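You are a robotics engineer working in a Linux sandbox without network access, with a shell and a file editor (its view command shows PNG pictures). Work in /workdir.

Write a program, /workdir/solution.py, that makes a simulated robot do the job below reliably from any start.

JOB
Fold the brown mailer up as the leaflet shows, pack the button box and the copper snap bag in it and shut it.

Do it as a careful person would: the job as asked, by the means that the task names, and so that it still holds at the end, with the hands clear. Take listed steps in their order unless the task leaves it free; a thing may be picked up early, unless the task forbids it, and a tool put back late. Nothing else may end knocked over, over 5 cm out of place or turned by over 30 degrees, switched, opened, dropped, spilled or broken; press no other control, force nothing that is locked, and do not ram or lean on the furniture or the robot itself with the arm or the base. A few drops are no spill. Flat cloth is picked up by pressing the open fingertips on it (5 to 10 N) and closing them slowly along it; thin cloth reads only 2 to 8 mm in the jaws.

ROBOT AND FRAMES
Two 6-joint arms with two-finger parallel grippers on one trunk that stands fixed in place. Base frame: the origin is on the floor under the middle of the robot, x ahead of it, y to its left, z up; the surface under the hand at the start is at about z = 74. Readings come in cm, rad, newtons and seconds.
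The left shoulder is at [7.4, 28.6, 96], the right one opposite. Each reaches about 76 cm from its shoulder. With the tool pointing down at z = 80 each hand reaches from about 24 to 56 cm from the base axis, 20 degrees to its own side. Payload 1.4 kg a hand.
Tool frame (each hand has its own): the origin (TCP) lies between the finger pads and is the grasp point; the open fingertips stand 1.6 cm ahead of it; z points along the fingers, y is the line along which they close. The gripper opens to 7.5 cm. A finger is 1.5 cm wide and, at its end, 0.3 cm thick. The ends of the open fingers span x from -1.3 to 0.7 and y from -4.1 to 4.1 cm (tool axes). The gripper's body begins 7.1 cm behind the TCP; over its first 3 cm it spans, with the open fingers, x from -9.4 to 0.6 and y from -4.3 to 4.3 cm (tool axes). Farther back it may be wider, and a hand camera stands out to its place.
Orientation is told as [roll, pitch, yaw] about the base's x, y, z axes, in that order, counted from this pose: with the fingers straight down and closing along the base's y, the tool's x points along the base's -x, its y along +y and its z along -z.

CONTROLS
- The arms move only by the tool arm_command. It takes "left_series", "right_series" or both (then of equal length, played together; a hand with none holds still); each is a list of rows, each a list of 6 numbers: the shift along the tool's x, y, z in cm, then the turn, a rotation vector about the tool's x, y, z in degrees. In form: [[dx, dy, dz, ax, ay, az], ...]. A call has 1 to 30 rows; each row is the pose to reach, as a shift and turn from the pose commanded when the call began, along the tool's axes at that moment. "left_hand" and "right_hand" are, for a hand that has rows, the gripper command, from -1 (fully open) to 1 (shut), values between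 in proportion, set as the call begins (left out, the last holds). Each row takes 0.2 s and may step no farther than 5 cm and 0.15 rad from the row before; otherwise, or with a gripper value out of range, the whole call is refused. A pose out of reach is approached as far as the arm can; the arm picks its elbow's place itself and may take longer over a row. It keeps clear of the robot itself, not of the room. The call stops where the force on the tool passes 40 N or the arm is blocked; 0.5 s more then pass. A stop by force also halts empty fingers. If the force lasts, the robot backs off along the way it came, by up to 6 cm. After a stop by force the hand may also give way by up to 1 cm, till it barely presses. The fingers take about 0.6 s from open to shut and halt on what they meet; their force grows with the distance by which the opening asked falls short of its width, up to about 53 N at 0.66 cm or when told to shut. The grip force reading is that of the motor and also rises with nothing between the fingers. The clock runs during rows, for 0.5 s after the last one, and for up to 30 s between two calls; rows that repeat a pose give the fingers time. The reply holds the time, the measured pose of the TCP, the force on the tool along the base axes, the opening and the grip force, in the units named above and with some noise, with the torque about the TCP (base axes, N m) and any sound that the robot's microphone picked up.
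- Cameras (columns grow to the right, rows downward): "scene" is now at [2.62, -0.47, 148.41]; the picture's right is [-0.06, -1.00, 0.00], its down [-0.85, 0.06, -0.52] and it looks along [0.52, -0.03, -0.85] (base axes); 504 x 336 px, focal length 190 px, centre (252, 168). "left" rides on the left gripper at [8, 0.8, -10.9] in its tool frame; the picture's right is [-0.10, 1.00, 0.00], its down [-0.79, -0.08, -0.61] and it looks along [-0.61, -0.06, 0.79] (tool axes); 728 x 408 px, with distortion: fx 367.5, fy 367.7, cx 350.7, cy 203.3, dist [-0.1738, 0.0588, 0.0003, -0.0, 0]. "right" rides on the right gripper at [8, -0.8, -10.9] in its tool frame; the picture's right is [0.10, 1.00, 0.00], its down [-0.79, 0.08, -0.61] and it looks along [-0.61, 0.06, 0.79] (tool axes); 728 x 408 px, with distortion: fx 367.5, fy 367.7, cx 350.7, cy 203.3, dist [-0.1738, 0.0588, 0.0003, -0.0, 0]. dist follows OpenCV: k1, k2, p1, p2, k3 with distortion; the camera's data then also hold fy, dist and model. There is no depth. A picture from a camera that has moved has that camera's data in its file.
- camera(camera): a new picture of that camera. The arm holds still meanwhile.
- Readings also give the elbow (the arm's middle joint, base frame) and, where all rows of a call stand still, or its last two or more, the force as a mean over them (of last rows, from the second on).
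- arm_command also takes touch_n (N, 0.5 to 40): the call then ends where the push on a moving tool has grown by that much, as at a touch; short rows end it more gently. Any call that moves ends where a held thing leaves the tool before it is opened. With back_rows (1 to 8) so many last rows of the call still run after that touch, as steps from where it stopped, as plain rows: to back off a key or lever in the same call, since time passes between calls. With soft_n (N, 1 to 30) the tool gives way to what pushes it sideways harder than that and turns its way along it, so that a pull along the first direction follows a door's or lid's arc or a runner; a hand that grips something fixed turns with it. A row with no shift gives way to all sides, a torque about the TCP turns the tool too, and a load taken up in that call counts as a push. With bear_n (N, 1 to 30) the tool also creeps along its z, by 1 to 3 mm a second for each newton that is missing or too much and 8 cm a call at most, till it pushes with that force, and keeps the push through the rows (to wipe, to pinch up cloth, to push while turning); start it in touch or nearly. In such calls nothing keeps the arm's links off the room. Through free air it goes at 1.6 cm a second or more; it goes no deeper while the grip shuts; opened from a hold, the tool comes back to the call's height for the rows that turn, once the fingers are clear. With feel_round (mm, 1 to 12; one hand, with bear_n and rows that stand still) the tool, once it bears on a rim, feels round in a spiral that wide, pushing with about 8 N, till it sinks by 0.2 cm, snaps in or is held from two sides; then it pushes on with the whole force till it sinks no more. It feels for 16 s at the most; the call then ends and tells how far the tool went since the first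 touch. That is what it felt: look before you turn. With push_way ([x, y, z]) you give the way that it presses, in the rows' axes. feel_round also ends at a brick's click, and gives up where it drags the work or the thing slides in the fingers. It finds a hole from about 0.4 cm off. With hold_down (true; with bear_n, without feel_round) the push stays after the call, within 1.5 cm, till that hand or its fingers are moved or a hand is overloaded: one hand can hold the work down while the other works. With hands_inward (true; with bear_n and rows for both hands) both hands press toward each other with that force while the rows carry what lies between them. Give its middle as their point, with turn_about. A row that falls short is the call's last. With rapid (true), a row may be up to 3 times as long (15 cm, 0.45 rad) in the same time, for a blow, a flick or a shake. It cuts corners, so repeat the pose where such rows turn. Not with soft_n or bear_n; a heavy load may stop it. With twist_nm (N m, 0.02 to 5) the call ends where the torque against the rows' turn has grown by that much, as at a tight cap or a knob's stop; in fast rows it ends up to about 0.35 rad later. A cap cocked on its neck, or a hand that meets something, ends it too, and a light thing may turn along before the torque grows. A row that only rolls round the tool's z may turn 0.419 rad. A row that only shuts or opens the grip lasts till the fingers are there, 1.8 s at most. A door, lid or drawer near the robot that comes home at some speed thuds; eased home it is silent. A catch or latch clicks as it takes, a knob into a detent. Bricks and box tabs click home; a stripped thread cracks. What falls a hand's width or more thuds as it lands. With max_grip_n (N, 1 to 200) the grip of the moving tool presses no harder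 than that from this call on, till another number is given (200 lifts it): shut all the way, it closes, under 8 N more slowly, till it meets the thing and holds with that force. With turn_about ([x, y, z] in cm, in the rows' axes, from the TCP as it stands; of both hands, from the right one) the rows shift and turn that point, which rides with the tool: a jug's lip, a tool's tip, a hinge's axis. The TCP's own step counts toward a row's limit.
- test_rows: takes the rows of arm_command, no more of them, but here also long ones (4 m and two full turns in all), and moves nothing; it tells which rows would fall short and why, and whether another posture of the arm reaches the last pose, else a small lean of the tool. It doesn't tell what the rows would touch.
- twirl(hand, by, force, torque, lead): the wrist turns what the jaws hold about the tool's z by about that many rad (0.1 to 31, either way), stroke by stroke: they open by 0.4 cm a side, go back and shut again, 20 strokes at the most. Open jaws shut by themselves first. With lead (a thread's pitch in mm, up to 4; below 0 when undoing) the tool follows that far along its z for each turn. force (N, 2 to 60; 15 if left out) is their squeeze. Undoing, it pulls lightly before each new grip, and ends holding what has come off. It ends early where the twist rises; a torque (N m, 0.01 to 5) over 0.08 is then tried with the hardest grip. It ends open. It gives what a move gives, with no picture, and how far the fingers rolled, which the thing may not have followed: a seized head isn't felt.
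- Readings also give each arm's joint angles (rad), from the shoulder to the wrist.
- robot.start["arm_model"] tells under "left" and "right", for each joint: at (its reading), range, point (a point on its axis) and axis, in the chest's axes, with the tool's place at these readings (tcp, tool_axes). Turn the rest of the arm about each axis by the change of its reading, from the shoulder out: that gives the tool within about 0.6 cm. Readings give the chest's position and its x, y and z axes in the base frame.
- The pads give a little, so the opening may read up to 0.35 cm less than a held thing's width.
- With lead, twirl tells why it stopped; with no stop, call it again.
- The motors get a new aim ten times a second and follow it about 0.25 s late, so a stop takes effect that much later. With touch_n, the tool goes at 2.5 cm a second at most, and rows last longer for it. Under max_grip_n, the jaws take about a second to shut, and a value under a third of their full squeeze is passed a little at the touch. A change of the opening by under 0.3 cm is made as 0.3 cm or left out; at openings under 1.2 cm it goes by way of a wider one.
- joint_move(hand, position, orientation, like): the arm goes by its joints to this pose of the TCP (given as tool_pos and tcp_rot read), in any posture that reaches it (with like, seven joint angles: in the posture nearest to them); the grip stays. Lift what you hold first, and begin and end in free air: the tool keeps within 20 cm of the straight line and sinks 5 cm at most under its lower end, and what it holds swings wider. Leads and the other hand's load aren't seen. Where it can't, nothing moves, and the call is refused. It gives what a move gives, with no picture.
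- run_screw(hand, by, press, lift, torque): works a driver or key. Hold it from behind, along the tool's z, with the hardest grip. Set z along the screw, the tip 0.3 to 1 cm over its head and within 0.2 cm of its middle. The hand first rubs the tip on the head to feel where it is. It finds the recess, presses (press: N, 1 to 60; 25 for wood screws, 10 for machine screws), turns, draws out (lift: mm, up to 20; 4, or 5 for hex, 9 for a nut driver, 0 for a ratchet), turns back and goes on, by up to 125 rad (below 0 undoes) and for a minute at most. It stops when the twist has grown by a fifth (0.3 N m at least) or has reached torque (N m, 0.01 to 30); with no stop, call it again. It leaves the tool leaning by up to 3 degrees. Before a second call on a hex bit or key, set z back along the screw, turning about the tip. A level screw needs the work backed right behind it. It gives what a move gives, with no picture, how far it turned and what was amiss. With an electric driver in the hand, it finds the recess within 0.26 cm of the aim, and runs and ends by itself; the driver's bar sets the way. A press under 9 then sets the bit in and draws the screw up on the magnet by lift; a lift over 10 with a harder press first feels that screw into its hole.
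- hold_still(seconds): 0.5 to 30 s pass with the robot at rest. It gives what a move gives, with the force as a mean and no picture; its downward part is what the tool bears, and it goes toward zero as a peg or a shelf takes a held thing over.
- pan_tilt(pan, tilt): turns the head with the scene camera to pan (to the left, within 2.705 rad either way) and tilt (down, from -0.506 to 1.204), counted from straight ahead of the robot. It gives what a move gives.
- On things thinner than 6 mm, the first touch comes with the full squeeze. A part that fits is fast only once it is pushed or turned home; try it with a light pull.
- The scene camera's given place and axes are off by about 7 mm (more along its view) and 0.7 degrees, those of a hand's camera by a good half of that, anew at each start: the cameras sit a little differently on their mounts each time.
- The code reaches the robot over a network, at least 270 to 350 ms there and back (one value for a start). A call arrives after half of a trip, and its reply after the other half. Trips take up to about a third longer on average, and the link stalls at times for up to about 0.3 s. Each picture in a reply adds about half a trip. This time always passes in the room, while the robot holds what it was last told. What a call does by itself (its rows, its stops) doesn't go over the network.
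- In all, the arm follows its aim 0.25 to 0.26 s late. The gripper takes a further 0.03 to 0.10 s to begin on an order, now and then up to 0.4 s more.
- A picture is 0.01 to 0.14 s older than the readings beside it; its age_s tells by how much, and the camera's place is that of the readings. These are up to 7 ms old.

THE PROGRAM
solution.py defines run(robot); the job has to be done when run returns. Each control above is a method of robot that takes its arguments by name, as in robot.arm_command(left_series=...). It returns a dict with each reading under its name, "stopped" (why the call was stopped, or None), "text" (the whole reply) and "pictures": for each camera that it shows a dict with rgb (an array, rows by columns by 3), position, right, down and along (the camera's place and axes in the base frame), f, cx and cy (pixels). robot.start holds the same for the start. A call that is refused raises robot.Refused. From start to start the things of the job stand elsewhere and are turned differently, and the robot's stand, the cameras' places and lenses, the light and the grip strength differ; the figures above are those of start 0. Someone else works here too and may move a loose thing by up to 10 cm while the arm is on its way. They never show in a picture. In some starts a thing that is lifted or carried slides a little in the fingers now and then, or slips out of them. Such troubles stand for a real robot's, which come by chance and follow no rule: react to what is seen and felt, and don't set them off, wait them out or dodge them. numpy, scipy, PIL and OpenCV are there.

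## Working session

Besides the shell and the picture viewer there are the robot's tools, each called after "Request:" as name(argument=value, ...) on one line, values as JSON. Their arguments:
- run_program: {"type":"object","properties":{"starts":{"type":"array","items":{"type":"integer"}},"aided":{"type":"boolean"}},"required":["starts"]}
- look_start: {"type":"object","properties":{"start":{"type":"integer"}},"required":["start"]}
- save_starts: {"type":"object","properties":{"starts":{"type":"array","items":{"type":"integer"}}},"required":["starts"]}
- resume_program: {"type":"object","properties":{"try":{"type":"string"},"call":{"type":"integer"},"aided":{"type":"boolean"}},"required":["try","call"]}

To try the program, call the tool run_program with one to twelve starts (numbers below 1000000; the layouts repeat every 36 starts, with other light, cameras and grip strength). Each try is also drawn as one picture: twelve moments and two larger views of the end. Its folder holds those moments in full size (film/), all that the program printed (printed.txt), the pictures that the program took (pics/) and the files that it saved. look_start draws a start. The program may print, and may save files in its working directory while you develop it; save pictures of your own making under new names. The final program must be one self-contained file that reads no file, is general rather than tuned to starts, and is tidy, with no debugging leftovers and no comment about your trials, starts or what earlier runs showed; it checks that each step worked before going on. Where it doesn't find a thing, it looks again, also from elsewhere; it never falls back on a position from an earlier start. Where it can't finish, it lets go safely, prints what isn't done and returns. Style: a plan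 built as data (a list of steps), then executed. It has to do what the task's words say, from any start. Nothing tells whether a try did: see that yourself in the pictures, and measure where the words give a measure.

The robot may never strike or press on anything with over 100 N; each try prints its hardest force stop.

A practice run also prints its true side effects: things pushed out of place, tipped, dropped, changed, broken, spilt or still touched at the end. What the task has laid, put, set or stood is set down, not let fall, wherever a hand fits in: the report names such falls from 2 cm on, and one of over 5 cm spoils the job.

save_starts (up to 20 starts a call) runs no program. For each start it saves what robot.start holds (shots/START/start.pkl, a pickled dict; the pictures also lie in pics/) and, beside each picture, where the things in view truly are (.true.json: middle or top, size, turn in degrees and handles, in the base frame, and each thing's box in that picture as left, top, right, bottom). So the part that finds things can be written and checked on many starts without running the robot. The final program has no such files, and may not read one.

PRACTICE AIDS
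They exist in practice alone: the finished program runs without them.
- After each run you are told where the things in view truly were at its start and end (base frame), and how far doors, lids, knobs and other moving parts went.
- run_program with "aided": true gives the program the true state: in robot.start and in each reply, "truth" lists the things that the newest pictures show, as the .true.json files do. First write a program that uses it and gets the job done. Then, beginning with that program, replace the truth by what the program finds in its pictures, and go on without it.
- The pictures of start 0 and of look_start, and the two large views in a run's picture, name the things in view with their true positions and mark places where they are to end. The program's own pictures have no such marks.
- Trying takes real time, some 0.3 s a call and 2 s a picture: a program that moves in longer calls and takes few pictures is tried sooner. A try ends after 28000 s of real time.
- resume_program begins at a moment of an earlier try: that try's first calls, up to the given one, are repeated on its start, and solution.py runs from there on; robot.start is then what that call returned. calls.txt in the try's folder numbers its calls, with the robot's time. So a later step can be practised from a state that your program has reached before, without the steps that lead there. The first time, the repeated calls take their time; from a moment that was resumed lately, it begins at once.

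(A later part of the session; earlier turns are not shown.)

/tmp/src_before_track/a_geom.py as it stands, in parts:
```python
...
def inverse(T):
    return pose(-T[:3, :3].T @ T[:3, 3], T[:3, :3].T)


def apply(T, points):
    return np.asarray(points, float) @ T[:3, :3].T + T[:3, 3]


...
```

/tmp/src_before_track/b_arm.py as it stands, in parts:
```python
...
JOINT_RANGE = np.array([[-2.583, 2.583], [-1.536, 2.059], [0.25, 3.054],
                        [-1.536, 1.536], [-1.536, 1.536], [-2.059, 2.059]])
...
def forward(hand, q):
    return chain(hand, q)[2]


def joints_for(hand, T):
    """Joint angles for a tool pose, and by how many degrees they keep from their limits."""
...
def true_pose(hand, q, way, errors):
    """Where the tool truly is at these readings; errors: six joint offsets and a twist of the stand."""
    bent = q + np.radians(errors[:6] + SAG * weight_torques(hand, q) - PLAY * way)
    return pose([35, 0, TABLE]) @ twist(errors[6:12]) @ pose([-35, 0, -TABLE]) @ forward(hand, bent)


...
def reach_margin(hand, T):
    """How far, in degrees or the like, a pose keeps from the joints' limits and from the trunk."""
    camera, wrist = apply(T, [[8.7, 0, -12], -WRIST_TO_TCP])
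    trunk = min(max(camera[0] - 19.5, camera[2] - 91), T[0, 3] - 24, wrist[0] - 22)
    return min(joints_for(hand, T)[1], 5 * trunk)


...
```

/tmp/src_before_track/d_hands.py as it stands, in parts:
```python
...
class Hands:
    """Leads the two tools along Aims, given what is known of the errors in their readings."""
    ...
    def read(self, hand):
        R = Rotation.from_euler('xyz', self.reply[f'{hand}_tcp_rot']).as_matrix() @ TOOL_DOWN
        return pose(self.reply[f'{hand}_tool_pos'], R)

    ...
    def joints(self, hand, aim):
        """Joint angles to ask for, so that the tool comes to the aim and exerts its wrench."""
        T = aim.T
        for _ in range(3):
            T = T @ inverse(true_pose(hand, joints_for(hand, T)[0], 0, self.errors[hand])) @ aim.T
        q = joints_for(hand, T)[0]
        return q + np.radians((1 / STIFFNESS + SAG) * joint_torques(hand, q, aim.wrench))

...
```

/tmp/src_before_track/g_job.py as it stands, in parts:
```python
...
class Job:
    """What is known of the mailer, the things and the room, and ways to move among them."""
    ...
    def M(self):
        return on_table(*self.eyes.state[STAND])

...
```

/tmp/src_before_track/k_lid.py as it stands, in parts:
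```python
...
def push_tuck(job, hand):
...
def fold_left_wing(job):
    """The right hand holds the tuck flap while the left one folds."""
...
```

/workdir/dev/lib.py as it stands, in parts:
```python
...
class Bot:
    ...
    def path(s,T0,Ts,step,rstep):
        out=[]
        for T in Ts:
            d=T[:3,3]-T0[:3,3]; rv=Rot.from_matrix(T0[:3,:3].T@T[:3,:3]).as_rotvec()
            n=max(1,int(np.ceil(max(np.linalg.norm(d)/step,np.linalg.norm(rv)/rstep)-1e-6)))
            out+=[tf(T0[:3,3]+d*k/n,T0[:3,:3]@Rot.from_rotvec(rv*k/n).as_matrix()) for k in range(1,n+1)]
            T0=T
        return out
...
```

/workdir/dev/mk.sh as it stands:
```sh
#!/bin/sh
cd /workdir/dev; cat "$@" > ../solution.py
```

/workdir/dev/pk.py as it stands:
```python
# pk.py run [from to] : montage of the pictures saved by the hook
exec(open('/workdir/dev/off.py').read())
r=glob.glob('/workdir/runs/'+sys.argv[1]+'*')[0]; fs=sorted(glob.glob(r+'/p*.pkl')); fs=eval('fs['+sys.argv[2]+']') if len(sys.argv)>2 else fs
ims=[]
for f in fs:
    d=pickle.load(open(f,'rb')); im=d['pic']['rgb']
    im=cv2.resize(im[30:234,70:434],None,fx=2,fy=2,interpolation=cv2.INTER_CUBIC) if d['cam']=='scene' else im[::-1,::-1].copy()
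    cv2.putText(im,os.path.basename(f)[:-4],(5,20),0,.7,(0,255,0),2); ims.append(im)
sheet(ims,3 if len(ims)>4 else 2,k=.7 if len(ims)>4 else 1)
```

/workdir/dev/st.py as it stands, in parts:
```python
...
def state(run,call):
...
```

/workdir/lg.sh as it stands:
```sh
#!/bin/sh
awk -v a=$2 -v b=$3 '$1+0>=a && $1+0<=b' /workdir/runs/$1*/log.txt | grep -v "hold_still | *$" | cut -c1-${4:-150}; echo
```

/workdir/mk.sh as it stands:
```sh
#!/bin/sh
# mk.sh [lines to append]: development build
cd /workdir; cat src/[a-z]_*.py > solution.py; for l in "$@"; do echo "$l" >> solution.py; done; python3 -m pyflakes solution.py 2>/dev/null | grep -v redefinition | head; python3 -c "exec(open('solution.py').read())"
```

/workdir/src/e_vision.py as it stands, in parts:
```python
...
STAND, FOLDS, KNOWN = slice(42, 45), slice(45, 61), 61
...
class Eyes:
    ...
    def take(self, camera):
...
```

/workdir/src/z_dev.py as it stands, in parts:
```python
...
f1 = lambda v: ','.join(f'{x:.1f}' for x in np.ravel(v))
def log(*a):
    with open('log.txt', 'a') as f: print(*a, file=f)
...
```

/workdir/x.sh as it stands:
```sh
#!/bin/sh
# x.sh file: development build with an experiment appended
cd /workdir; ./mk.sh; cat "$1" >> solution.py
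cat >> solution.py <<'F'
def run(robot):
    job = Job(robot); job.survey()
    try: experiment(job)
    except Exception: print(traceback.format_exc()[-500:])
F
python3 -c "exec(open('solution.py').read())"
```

View /workdir/v/a.png

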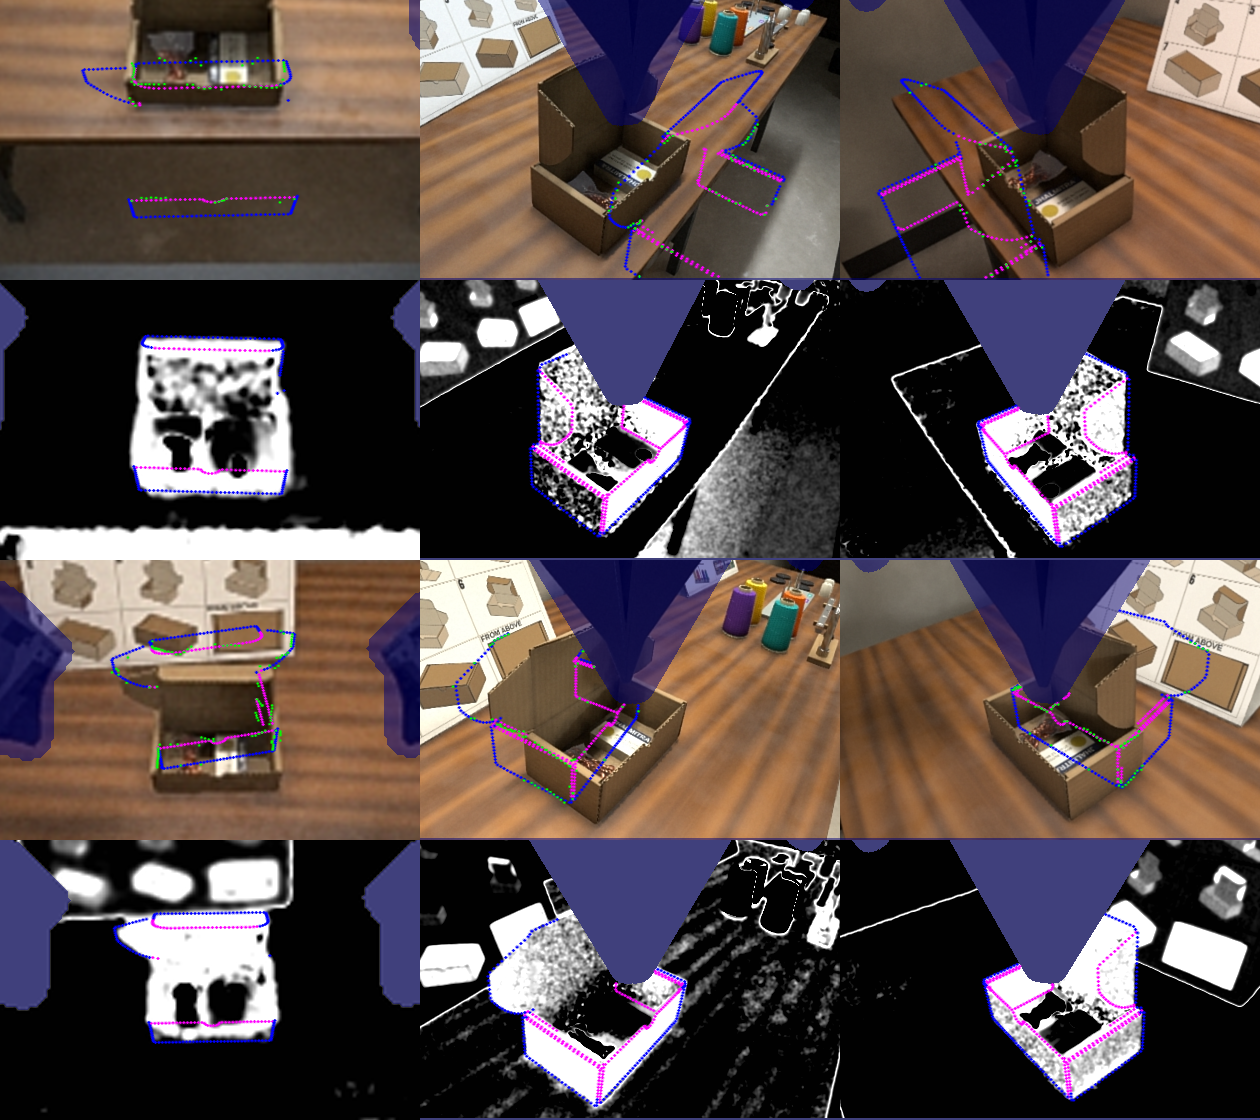

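```bash
cd /workdir && ./lg.sh 094_start48 314 326 170; ./lg.sh 094_start48 344 356 170;  ./lg.sh 094_start48 376 388 170; ./lg.sh 094_start60 344 365 170
```

```text
314 710 r13 5.6,4.9,15.2 e1.3,2.0,3.4 g0.0 F6 | li=0 Rwi=164 M=43.0,0.3,-90.0 box=42.6,-2.0,75.2,0.0 
316 718 r9 13.9,-1.2,12.8 e-0.4,-1.9,1.0 g0.0 F5 | Rwi=96 M=42.9,0.3,-90.0 
317 722 r15 12.2,4.7,26.8 e0.2,-2.0,0.5 g0.0 F2 | M=42.9,0.3,-91.0 box=42.5,-2.0,75.2,-1.0 
318 725 r7 2.9,7.6,20.3 e-0.1,0.9,-0.0 g0.0 F2 |  
319 727 r9 3.9,3.3,19.5 e0.9,2.4,3.7 g0.0 F7 | li=1 tu=77 Lwi=2 Rin=94 M=42.6,0.5,-92.0 box=42.2,-1.8,75.2,-2.0 bag=41.9,4.1,75.4,-80.0 
320 733 hold_still | tu=78 box=42.2,-1.9,75.2,-2.0 
321 736 r8 11.6,0.7,23.3 e-0.4,-1.9,0.7 g0.0 F3 | tu=44 M=42.7,0.4,-92.0 box=42.3,-1.9,75.2,-2.0 
322 737 l2 -6.0,5.0,10.5 e0.3,-0.1,0.5 g0.2 F2 | M=42.7,0.4,-91.0 box=42.3,-1.9,75.2,-1.0 
323 738 l2 -6.1,5.1,10.2 e0.2,-0.1,0.2 g3.0 F2 |  
324 740 l4 -14.8,3.5,13.3 e-0.0,-1.6,0.2 g3.0 F8 |  
325 744 l14 -20.2,-12.3,26.6 e-2.0,-0.5,0.4 g0.0 F2 r14 20.9,-14.1,26.3 e1.9,-2.8,0.1 g0.0 F3 |  

344 776 l3 -6.1,5.1,9.9 e0.2,-0.1,-0.1 g0.2 F2 | ba=91 M=42.5,0.4,-91.0 box=42.1,-1.9,75.2,-1.0 bag=41.7,4.1,75.4,-80.0 
345 777 l1 -6.2,5.1,9.7 e0.1,-0.1,-0.3 g0.2 F9 |  
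346 780 r12 11.5,7.0,26.6 e-0.5,0.3,0.3 g0.0 F3 | M=42.5,0.4,-92.0 box=42.1,-1.9,75.2,-2.0 
347 783 r7 2.9,7.5,20.3 e-0.1,0.8,-0.0 g0.0 F2 |  
348 785 r9 3.7,2.4,17.8 e0.7,1.6,2.1 g0.0 F5 | tu=101 
349 791 hold_still | tu=103 
350 794 r8 11.6,0.7,23.3 e-0.4,-1.9,0.6 g0.0 F3 | tu=59 M=42.4,0.4,-92.0 
351 795 l2 -6.1,5.2,10.3 e0.2,0.0,0.3 g0.2 F4 |  
352 796 l2 -6.1,5.1,10.1 e0.2,-0.0,0.1 g3.0 F1 |  
353 798 l4 -14.7,3.4,13.2 e0.0,-1.8,0.1 g3.0 F2 |  
354 802 l14 -19.8,-12.2,26.6 e-2.0,-0.6,0.4 g0.0 F5 r14 21.4,-13.3,26.3 e2.0,-2.9,0.1 g0.0 F2 |  

376 848 r8 1.7,5.6,21.7 e-0.3,0.8,-0.9 g4.6 F8 |  
377 849 r3 1.8,4.8,18.8 e-0.2,0.5,0.2 g4.6 F10 | li=2 tu=58 
378 851 r6 2.0,3.4,14.9 e-0.0,0.3,0.3 g4.6 F8 | ba=91 li=7 tu=116 
379 852 r2 2.1,1.6,13.9 e0.1,-0.9,-0.4 g3.9 F5 | li=9 tu=118 
380 856 r13 1.0,2.2,13.9 e-1.0,4.8,6.8 g4.0 F10 | li=25 tu=147 Lto=95 Lin=84 Lwi=78 M=42.3,0.6,-93.0 box=41.7,-1.8,75.6,-3.0 bag=41.5,4.3,75.7,-80.0 
381 859 r10 1.6,-2.7,8.6 e-0.4,1.2,2.4 g3.9 F19 | li=18 tu=142 M=39.8,0.8,-95.0 box=39.3,-1.5,75.2,-5.0 bag=39.4,4.6,75.4,-80.0 
382 868 hold_still | li=19 M=39.8,0.9,-95.0 
383 870 r4 2.7,-4.1,11.8 e0.7,-0.2,-0.3 g3.9 F1 | ba=90 li=4 tu=138 M=35.9,-1.3,-93.0 box=35.6,-3.6,76.7,-3.0 bag=35.3,2.6,76.4,-80.0 
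384 872 l7 -17.6,-12.0,26.4 e0.0,-0.1,0.3 g0.0 F2 r7 20.3,-12.3,26.4 e0.8,-2.1,0.3 g0.9 F1 | li=2 tu=172 Lin=85 M=28.0,-13.5,-130.0 box=26.8,-15.5,92.9,-39.0 bag=30.7,-10
388 876 hold_still | M=28.0,-13.5,-131.0 bag=30.7,-10.5,93.2,-80.0 

344 762 r8 1.5,5.3,21.7 e-0.5,0.9,-0.8 g4.6 F10 |  
345 763 r3 1.6,4.4,18.9 e-0.4,0.5,0.4 g4.6 F6 | li=2 tu=59 
346 765 r6 1.9,3.3,14.8 e-0.1,0.2,0.1 g4.6 F9 | ba=91 li=6 tu=117 
347 766 r2 2.0,1.6,14.0 e0.0,-1.0,-0.4 g3.9 F6 | li=9 tu=118 
348 770 r13 1.1,0.4,11.3 e-0.9,3.0,4.1 g3.9 F7 | li=55 tu=132 M=43.0,-0.6,-92.0 box=42.9,-3.3,75.2,179.0 
349 772 r10 2.1,-4.9,7.1 e0.1,-1.0,0.8 g4.1 F14 | li=78 tu=107 Lin=89 Lwi=89 M=42.8,-0.6,-93.0 box=42.7,-3.4,75.2,178.0 bag=42.8,3.4,75.3,-81.0 
350 781 hold_still | li=80 tu=106 
351 783 r4 1.8,-4.0,12.5 e-0.2,-0.1,0.5 g3.9 F2 | li=76 tu=101 M=42.1,-1.0,-92.0 box=42.1,-3.8,75.2,179.0 bag=42.0,2.9,75.3,-81.0 
352 785 l7 -18.7,-12.3,26.4 e0.0,0.0,0.2 g0.0 F1 r7 19.1,-12.9,26.7 e0.7,-2.0,0.5 g0.0 F6 |  
357 791 r8 -0.6,-2.1,10.4 e-0.6,0.9,-1.2 g0.0 F8 |  
358 793 r5 0.1,-3.3,6.0 e0.1,-0.3,-0.6 g0.0 F14 | fr=89 li=91 tu=88 M=42.0,-1.2,-92.0 box=41.9,-4.0,75.2,179.0 bag=41.8,2.7,75.3,-81.0 
359 798 hold_still | li=92 
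360 800 r6 0.1,-3.3,11.9 e0.1,-0.3,0.2 g0.0 F5 | li=91 
361 802 l8 -19.1,-11.2,26.4 e0.1,0.0,0.3 g0.0 F1 r8 18.2,-11.4,26.8 e0.3,-1.4,0.7 g0.0 F3 |  
```

```bash
cd /workdir && ./lg.sh 094_start48 359 371 150; ./lg.sh 094_start36 372 384 150;  ./lg.sh 094_start41 414 444 150; ./lg.sh 094_start36 297 309 150
```

```text
359 810 r17 11.1,0.1,23.8 e-1.0,0.6,2.6 g3.6 F2 |  
360 812 r6 4.5,3.8,18.1 e0.2,0.7,-0.1 g3.6 F2 |  
361 814 r3 4.4,3.1,18.1 e0.1,0.0,-0.1 g0.2 F4 | ba=90 li=-2 tu=48 M=42.5,0.4,-92.0 bag=41.8,4.1,75.4,-80.0 
362 815 r1 4.4,3.1,17.9 e0.1,-0.0,-0.2 g0.2 F5 |  
363 818 l12 -14.6,9.2,14.9 e0.3,0.4,-0.1 g0.0 F1 |  
364 820 l4 -11.2,7.9,11.4 e0.0,0.4,-0.4 g0.0 F7 |  
365 824 l13 -5.4,4.6,15.4 e-1.2,1.7,3.6 g0.0 F6 | tu=49 Lwi=136 M=42.7,0.3,-93.0 box=42.3,-2.0,75.2,-3.0 bag=42.1,4.0,75.4,-80.0 
366 829 hold_still | Lwi=135 M=42.8,0.3,-93.0 
367 832 l9 -13.9,-1.3,13.0 e0.5,-2.0,1.2 g0.0 F5 | Lwi=79 M=42.7,0.3,-93.0 box=42.3,-2.1,75.2,-3.0 bag=42.0,4.0,75.4,-80.0 
368 833 r2 4.4,3.3,18.3 e0.1,0.3,0.2 g0.2 F6 | box=42.3,-2.0,75.2,-3.0 
369 835 r2 4.5,3.2,18.2 e0.2,0.1,0.1 g3.0 F2 | li=-1 M=42.6,0.3,-93.0 box=42.2,-2.0,75.2,-2.0 bag=41.9,4.1,75.4,-80.0 
370 837 r4 11.9,-0.9,21.3 e-0.2,-0.7,0.1 g3.0 F2 |  
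371 841 l17 -20.5,-15.4,26.7 e-2.9,-3.9,0.5 g0.0 F2 r17 21.6,-13.8,26.5 e2.1,-3.7,0.3 g0.0 F4 |  

372 845 r18 11.0,-0.5,23.6 e-1.0,0.4,2.8 g3.6 F3 |  
373 847 r6 4.4,3.5,18.0 e0.1,0.6,-0.1 g3.6 F5 |  
374 849 r3 4.3,3.1,18.1 e-0.0,0.1,0.1 g0.2 F2 | tu=50 M=42.8,0.0,-91.0 box=42.8,-2.7,75.2,-1.0 bag=42.8,3.8,75.4,-81.0 
375 850 r1 4.3,3.1,18.0 e0.0,0.1,-0.0 g0.2 F5 | tu=51 M=42.9,0.0,-91.0 box=42.8,-2.6,75.2,-1.0 
376 853 l12 -14.7,9.3,14.9 e0.2,0.5,-0.1 g0.0 F9 |  
377 855 l4 -11.2,7.9,11.5 e0.1,0.4,-0.3 g0.0 F8 |  
378 859 l13 -5.6,5.0,15.5 e-1.3,2.1,3.7 g0.0 F5 | Lwi=150 M=42.9,0.0,-92.0 bag=42.8,3.8,75.5,-81.0 
379 864 hold_still | tu=52 Lwi=149 M=43.0,0.0,-92.0 box=42.9,-2.7,75.2,-1.0 
380 867 l9 -13.9,-1.1,13.0 e0.5,-1.8,1.2 g0.0 F6 | Lwi=87 M=42.9,0.0,-92.0 
381 869 r2 4.3,3.2,18.4 e-0.0,0.2,0.3 g0.2 F4 | tu=51 M=42.9,-0.1,-92.0 box=42.8,-2.7,75.2,-1.0 bag=42.8,3.7,75.4,-81.0 
382 870 r2 4.3,3.1,18.1 e0.0,0.1,0.1 g3.0 F4 |  
383 872 r4 12.0,-1.2,20.9 e-0.1,-0.7,-0.0 g3.0 F5 |  
384 876 l17 -21.1,-15.4,26.8 e-2.8,-3.9,0.6 g0.0 F2 r17 21.1,-14.4,26.5 e2.2,-3.8,0.3 g0.0 F4 |  

414 935 r17 11.0,-0.1,23.6 e-1.1,0.4,2.7 g3.6 F2 |  
415 937 r6 4.3,3.8,18.2 e0.0,0.8,0.2 g3.6 F4 |  
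416 939 r3 4.2,3.1,18.1 e-0.1,0.1,0.1 g0.2 F1 | li=-2 tu=52 M=42.9,-0.3,-91.0 box=42.5,-2.4,75.2,178.0 bag=42.4,3.8,75.3,-81.0 
417 940 r1 4.2,3.0,17.9 e-0.1,0.1,-0.1 g0.2 F5 |  
418 943 l12 -14.5,9.3,14.7 e0.5,0.5,-0.3 g0.0 F9 | li=-1 
419 945 l4 -11.1,7.8,11.3 e0.1,0.3,-0.5 g0.0 F6 | tu=53 Rwi=92 
420 948 l13 -5.8,5.1,15.2 e-1.5,2.2,3.4 g0.0 F7 | li=-2 tu=54 Lwi=152 M=43.0,-0.4,-92.0 box=42.6,-2.5,75.3,177.0 bag=42.5,3.7,75.3,-81.0 
421 954 hold_still | M=43.0,-0.5,-92.0 
422 957 l9 -13.8,-1.3,12.6 e0.5,-2.0,0.8 g0.0 F4 | Lwi=89 
423 958 r2 4.2,3.2,18.4 e-0.1,0.2,0.4 g0.2 F4 | tu=53 M=42.9,-0.4,-91.0 box=42.5,-2.4,75.2,178.0 bag=42.3,3.8,75.3,-81.0 
424 960 r2 4.2,3.0,18.2 e-0.1,0.0,0.2 g3.0 F2 | li=-1 
425 962 r4 11.7,-1.3,21.0 e-0.3,-0.8,0.1 g3.0 F4 |  
426 966 l17 -21.8,-15.4,26.5 e-2.9,-4.0,0.4 g0.0 F5 r17 20.4,-15.2,26.3 e2.2,-4.1,0.1 g0.0 F4 |  
431 972 r9 1.5,5.5,21.9 e-0.5,0.7,-0.7 g4.6 F10 |  
432 974 r3 1.7,4.7,19.0 e-0.3,0.5,0.4 g4.6 F8 | li=1 tu=61 
433 976 r6 1.8,3.4,14.8 e-0.2,0.4,0.1 g4.6 F8 | ba=91 li=6 tu=118 
434 977 r2 1.9,1.7,14.0 e-0.1,-0.8,-0.4 g3.9 F6 | li=9 
435 981 r13 1.0,0.2,11.3 e-1.0,2.8,4.2 g3.9 F7 | li=56 tu=129 M=42.9,-0.3,-91.0 box=42.6,-2.4,75.2,178.0 bag=42.4,3.8,75.3,-81.0 
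436 984 r10 1.8,-5.2,6.6 e-0.2,-1.3,0.3 g4.0 F13 | li=85 tu=96 M=42.6,-0.3,-92.0 box=42.2,-2.4,75.2,178.0 bag=42.1,4.0,75.3,-81.0 
437 992 hold_still | fr=89 li=86 tu=94 bag=42.1,4.1,75.3,-81.0 
438 994 r4 2.8,-5.3,8.3 e0.8,-1.5,-3.8 g3.9 F3 | M=41.6,-1.1,-92.0 box=41.1,-3.2,75.2,177.0 bag=41.1,3.3,75.2,-81.0 stopped in row 3 (right hand): the
439 995 r3 2.1,-4.0,12.1 e0.1,-0.1,0.0 g3.9 F2 |  
440 998 l7 -18.8,-11.6,26.2 e0.0,-0.1,0.0 g0.0 F3 r7 18.8,-13.0,26.6 e0.4,-2.0,0.4 g0.0 F5 |  

297 679 r4 11.1,7.8,11.6 e-0.2,0.3,-0.2 g0.0 F6 |  
298 682 r13 5.9,5.0,15.1 e1.6,2.1,3.3 g0.0 F6 | Lwi=0 Rwi=167 M=41.0,0.8,-91.0 box=40.9,-1.8,75.2,-1.0 
299 688 hold_still | Rwi=166 box=41.0,-1.7,75.2,-1.0 
300 691 r9 13.9,-1.3,12.9 e-0.4,-1.9,1.1 g0.0 F3 | Rwi=97 M=41.0,0.9,-92.0 box=40.9,-1.7,75.2,-2.0 
301 695 r15 12.1,4.7,26.7 e0.1,-2.0,0.4 g0.0 F7 | M=40.9,0.9,-92.0 
302 697 r7 2.8,7.4,20.3 e-0.2,0.8,0.1 g0.0 F2 |  
303 700 r9 3.8,3.4,19.4 e0.8,2.5,3.7 g0.0 F6 | li=1 tu=79 M=40.7,1.0,-93.0 box=40.6,-1.6,75.2,-3.0 bag=40.9,4.6,75.4,-81.0 
304 706 hold_still | fr=90 li=0 tu=80 
305 708 r8 11.7,0.8,23.3 e-0.3,-1.9,0.6 g0.0 F4 | tu=45 M=40.8,0.9,-93.0 box=40.7,-1.7,75.2,-3.0 
306 710 l2 -6.0,5.2,10.3 e0.3,0.1,0.3 g0.2 F3 | li=-1 M=41.0,0.8,-92.0 box=40.9,-1.8,75.2,-2.0 bag=41.0,4.5,75.4,-81.0 
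307 711 l2 -6.1,5.3,10.0 e0.2,0.2,0.0 g3.0 F3 |  
308 713 l4 -14.7,3.6,13.3 e0.0,-1.6,0.2 g3.0 F5 |  
309 716 l14 -19.5,-10.4,26.6 e-1.9,-0.2,0.5 g0.0 F4 r14 21.5,-12.1,26.4 e1.9,-2.8,0.2 g0.0 F3 |  
```

```bash
cd /workdir && cat > dev/w10.py <<'E'
exec(open('/workdir/dev/st.py').read())
J=state('094_start48',358); print(J.eyes.state[STAND])
_m=Hands.move
def mv(self,paths,*a,**k):
    for h,p in paths.items():
        if len(p)>5 and np.abs(p[-1].wrench).sum()>0:
            for aim in p[::2]+p[-1:]:
                q=self.joints(h,aim); T=forward(h,np.clip(q,*JOINT_RANGE.T)); print(h,np.degrees(q).round(),round(reach_margin(h,aim.T)),apply(inverse(J.M)@aim.T,[0,0,1.6]),apply(inverse(J.M)@true_pose(h,q,0,self.errors[h]),[0,0,1.6]))
    return _m(self,paths,*a,**k)
Hands.move=mv
fold_left_wing(J); push_tuck(J,'right')
E
python3 dev/w10.py; grep -E "^36[45] " runs/094_start48/calls.txt | cut -c1-300; ls runs/094_start48 | grep -v pkl; ls runs/094_start48/film
```

```text
[ 42.35   0.53 -92.17]
left [ -1.  48.  93.  16. -72. -18.] 17 [-11.83   6.15  11.8 ] [-11.59   5.53  11.8 ]
left [ -1.  39. 113. -12. -70. -34.] 20 [-11.72   4.    11.8 ] [-11.29   3.23  11.86]
left [ -3.  34. 128. -38. -64. -48.] 25 [-10.46   2.13  11.8 ] [-9.97  1.43 11.86]
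left [ -8.  33. 137. -58. -55. -59.] 34 [-8.34  1.18 11.8 ] [-7.92  0.81 11.92]
left [-12.  33. 142. -71. -44. -65.] 25 [-6.5  1.3 11.8] [-6.25  1.36 12.05]
left [-17.  35. 143. -79. -32. -69.] 17 [-4.89  2.19 11.8 ] [-4.91  2.64 12.16]
left [-18.  35. 142. -79. -29. -70.] 17 [-4.25  2.92 11.8 ] [-4.44  3.55 12.18]
right [13. 33. 94. 17. 55. 44.] 37 [ 3.    5.19 20.54] [ 2.63  3.51 19.97]
right [ 15.  25. 111.  -0.  47.  52.] 44 [ 3.    3.19 20.05] [ 2.94  1.48 18.42]
right [ 17.  21. 124. -15.  38.  57.] 48 [ 3.    1.63 18.64] [ 3.33  0.16 16.3 ]
right [ 19.  21. 133. -30.  28.  61.] 39 [ 3.    0.9  16.65] [ 3.72 -0.02 14.13]
right [ 20.  22. 137. -37.  23.  63.] 35 [ 3.    0.89 15.72] [ 3.87  0.34 13.35]
364 820.0 s arm_command
365 823.5 s arm_command
calls.txt
film
film.png
log.txt
pics
printed.txt
solution.py
steps.txt
00_0s.png
01_52s.png
02_105s.png
03_148s.png
04_234s.png
05_343s.png
06_440s.png
07_558s.png
08_645s.png
09_690s.png
10_802s.png
11_896s.png
```

```bash
cd /workdir && cat > dev/x5.py <<'E'
def experiment(job):
    H = job.hands
    _do = Job.do
    def do(self, hand, path, *a, **k):
        if len(path) >= 8 and np.abs(path[-1].wrench).sum() > 0:
            for aim in path:
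                _do(self, hand, [aim], *a, **k)
                lag = np.degrees(joints_for(hand, H.command[hand])[0] - joints_for(hand, H.read(hand))[0])
                log('     lag', f1(lag), 'F', f1(self.M[:3, :3].T @ H.reply[hand + '_wrist_force']))
            for c in ('scene', 'left', 'right'): self.eyes.take(c)
        else: _do(self, hand, path, *a, **k)
    Job.do = do
    fold_left_wing(job)
E
./x.sh dev/x5.py
```

```text
(no output)
```

Request:
resume_program(try="094_start48", call=358, aided=true)

```text
start 48: the program ran to its end; ended at 849 s after 26 calls; force stops 0; side effects: none; picture: runs/095_start48/film.png
truly, at the start (base frame, cm): brown mailer middle [46.1, -0.3, 74.1], turned 101.0 degrees; button box middle [53.2, -28.8, 74.9], turned 8.0 degrees; brown mailer inside top [45.8, -0.4, 74.3], turned 101.0 degrees; copper snap bag middle [34.0, 31.4, 74.9], turned 3.0 degrees; brown mailer left lid wing middle [32.2, -13.2, 74.1], turned to 0.0 degrees (shut 90.0, open 0.0); brown mailer lid middle [30.2, -3.5, 74.1], turned to -0.0 degrees (shut 90.0, open 0.0); brown mailer left back ear middle [40.4, -12.4, 74.1], turned to 0.0 degrees (shut 90.0, open 0.0); brown mailer tuck flap middle [22.7, -5.0, 74.1], turned to -0.0 degrees (shut 90.0, open 0.0); brown mailer back wall middle [38.1, -1.9, 74.1], turned to -0.0 degrees (shut 90.0, open 0.0); brown mailer right back ear middle [36.1, 8.6, 74.1], turned to 0.0 degrees (shut 90.0, open 0.0); brown mailer right lid wing middle [28.3, 6.2, 74.1], turned to 0.0 degrees (shut 90.0, open 0.0); brown mailer left outer wall middle [48.5, -12.0, 74.1], turned to -0.0 degrees (shut 90.0, open 0.0); brown mailer right inner wall middle [42.5, 17.9, 74.1], turned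 to -0.0 degrees (shut 90.0, open 0.0); brown mailer right wall top middle [43.1, 14.7, 74.1], turned to -0.0 degrees (shut 90.0, open 0.0); brown mailer left wall top middle [49.1, -15.3, 74.1], turned to -0.0 degrees (shut 90.0, open 0.0); brown mailer right outer wall middle [43.8, 11.4, 74.1], turned to -0.0 degrees (shut 90.0, open 0.0)
truly, at the end (base frame, cm): brown mailer middle [43.4, -0.3, 74.1], turned -94.0 degrees; button box middle [43.0, -2.6, 75.2], turned -3.0 degrees; brown mailer inside top [43.8, -0.3, 74.3], turned -94.0 degrees; copper snap bag middle [42.8, 3.5, 75.4]; brown mailer left lid wing middle [46.9, 7.4, 85.3], turned to 83.2 degrees (shut 90.0, open 0.0); brown mailer left wall top middle [44.0, 8.2, 80.3], turned to 87.9 degrees (shut 90.0, open 0.0); brown mailer left outer wall middle [44.0, 8.5, 77.2], turned to 89.5 degrees (shut 90.0, open 0.0); brown mailer left inner wall middle [43.9, 7.8, 77.3], turned to 91.4 degrees (shut 90.0, open 0.0); brown mailer left front ear middle [41.1, 8.3, 77.1], turned to 89.4 degrees (shut 90.0, open 0.0); brown mailer right lid wing middle [46.0, -8.0, 85.3], turned to 96.2 degrees (shut 90.0, open 0.0); brown mailer tuck flap middle [46.7, -0.5, 92.0], turned to 47.9 degrees (shut 90.0, open 0.0); brown mailer right wall top middle [42.9, -8.8, 80.3], turned to 85.6 degrees (shut 90.0, open 0.0); brown mailer lid middle [48.6, -0.6, 85.2], turned to -0.7 degrees (shut 90.0, open 0.0); brown mailer front wall middle [38.3, 0.0, 77.2], turned to 90.0 degrees (shut 90.0, open 0.0); brown mailer back wall middle [48.6, -0.6, 77.2], turned to 90.1 degrees (shut 90.0, open 0.0); brown mailer right outer wall middle [42.9, -9.2, 77.2], turned to 89.6 degrees (shut 90.0, open 0.0)
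truly, parts that move: brown mailer left lid wing turns from 90 (shut) to 0 (open) degrees: 0 at the start, -0.1 to 141.2 on the way, 83.2 at the end; brown mailer lid turns from 90 (shut) to 0 (open) degrees: -0 at the start, -8 to 10.4 on the way, -0.7 at the end; brown mailer left back ear turns from 90 (shut) to 0 (open) degrees: 0 at the start, -19.9 to 134.9 on the way, 89.4 at the end; brown mailer tuck flap turns from 90 (shut) to 0 (open) degrees: -0 at the start, -0 to 102.7 on the way, 47.9 at the end; brown mailer back wall turns from 90 (shut) to 0 (open) degrees: -0 at the start, -0 to 144.9 on the way, 90.1 at the end; brown mailer right back ear turns from 90 (shut) to 0 (open) degrees: 0 at the start, -19.9 to 148.8 on the way, 89.4 at the end; brown mailer right lid wing turns from 90 (shut) to 0 (open) degrees: 0 at the start, -0.1 to 164.3 on the way, 96.2 at the end; brown mailer left outer wall turns from 90 (shut) to 0 (open) degrees: -0 at the start, -0 to 90.4 on the way, 89.5 at the end
```

```bash
cd /workdir; cut -c1-110 runs/095*/log.txt | sed -n 6,34p; python3 dev/pk.py 095
```

```text
364 820 l4 -11.2,7.9,11.6 e0.1,0.4,-0.2 g0.0 F7 |  
365 822 l2 -11.6,5.5,11.7 e0.3,-0.6,-0.1 g0.0 F7 | li=0 Lwi=9 M=42.5,0.5,-92.0 box=42.1,-1.8,75.2,-2.0 bag=41.
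     lag 0.3,-0.7,0.1,1.5,-0.8,1.3 F 0.1,6.4,-1.4
366 823 l1 -11.9,5.3,11.8 e0.0,0.2,0.0 g0.0 F8 | Lwi=14 box=42.1,-1.8,75.2,-1.0 
     lag -0.1,-0.8,0.7,1.1,-0.3,0.1 F -1.0,7.7,-2.9
367 824 l1 -11.8,4.3,11.9 e-0.0,0.3,0.1 g0.0 F8 | Lwi=26 M=42.4,0.5,-92.0 
     lag -0.7,-0.8,1.3,-0.2,-0.9,-0.9 F -1.8,7.1,-3.0
368 825 l1 -11.2,3.2,11.9 e0.1,0.2,0.1 g0.0 F7 | Lwi=42 M=42.4,0.5,-91.0 
     lag -0.7,-0.8,1.0,0.2,-0.8,-0.8 F -2.2,6.3,-2.9
369 826 l1 -10.3,2.3,11.9 e0.1,0.1,0.1 g0.0 F6 | Lwi=58 M=42.4,0.5,-92.0 
     lag -0.6,-0.6,0.5,0.1,-0.9,-0.3 F -2.5,4.5,-3.0
370 827 l1 -9.4,1.6,11.9 e0.1,0.1,0.1 g0.0 F6 | Lwi=72 
     lag -0.6,-0.8,0.5,-0.2,-0.5,-0.5 F -1.7,5.2,-3.3
371 828 l1 -8.3,1.3,11.9 e0.1,0.1,0.1 g0.0 F5 | Lwi=86 
     lag -0.6,-0.7,0.5,-0.7,-0.3,-0.7 F -1.2,4.1,-2.6
372 829 l1 -7.4,1.3,11.9 e0.0,0.1,0.1 g0.0 F3 | Lwi=97 M=42.5,0.5,-92.0 box=42.1,-1.8,75.2,-2.0 
     lag -0.5,-0.2,0.1,-0.4,-0.3,-0.4 F -2.2,1.8,-1.2
373 830 l1 -6.5,1.5,11.8 e-0.0,0.2,-0.0 g0.0 F5 | li=-1 Lwi=108 
     lag -0.4,0.8,0.2,-1.0,-0.0,-0.7 F -1.5,1.0,4.4
374 831 l1 -5.7,1.9,11.8 e-0.0,0.2,-0.0 g0.0 F3 | Lwi=119 
     lag -0.4,0.9,0.3,-1.5,0.6,-0.6 F -1.7,-0.7,2.5
375 832 l1 -5.0,2.4,11.8 e-0.2,0.2,-0.0 g0.0 F2 | tu=48 Lwi=129 bag=41.8,4.2,75.4,-80.0 
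     lag -0.3,0.9,0.1,-1.4,0.9,-0.5 F -1.5,1.1,-0.3
376 834 l1 -4.4,3.0,11.8 e-0.1,0.1,-0.0 g0.0 F5 | Lwi=141 M=42.7,0.5,-93.0 box=42.2,-1.8,75.2,-3.0 bag=41.9,4.
     lag -0.2,0.7,-1.1,-0.7,1.1,-0.2 F -2.3,-4.3,0.9
380 841 hold_still | box=42.3,-1.9,75.2,-3.0 
381 844 l9 -13.8,-1.4,13.0 e0.5,-2.1,1.2 g0.0 F7 | Lwi=83 M=42.7,0.4,-93.0 box=42.2,-1.9,75.2,-3.0 
382 845 r2 4.5,3.3,18.3 e0.2,0.2,0.1 g0.2 F4 | M=42.6,0.4,-93.0 box=42.2,-1.9,75.2,-2.0 
383 847 r2 4.5,3.2,18.1 e0.2,0.1,-0.1 g3.0 F4 |  
```

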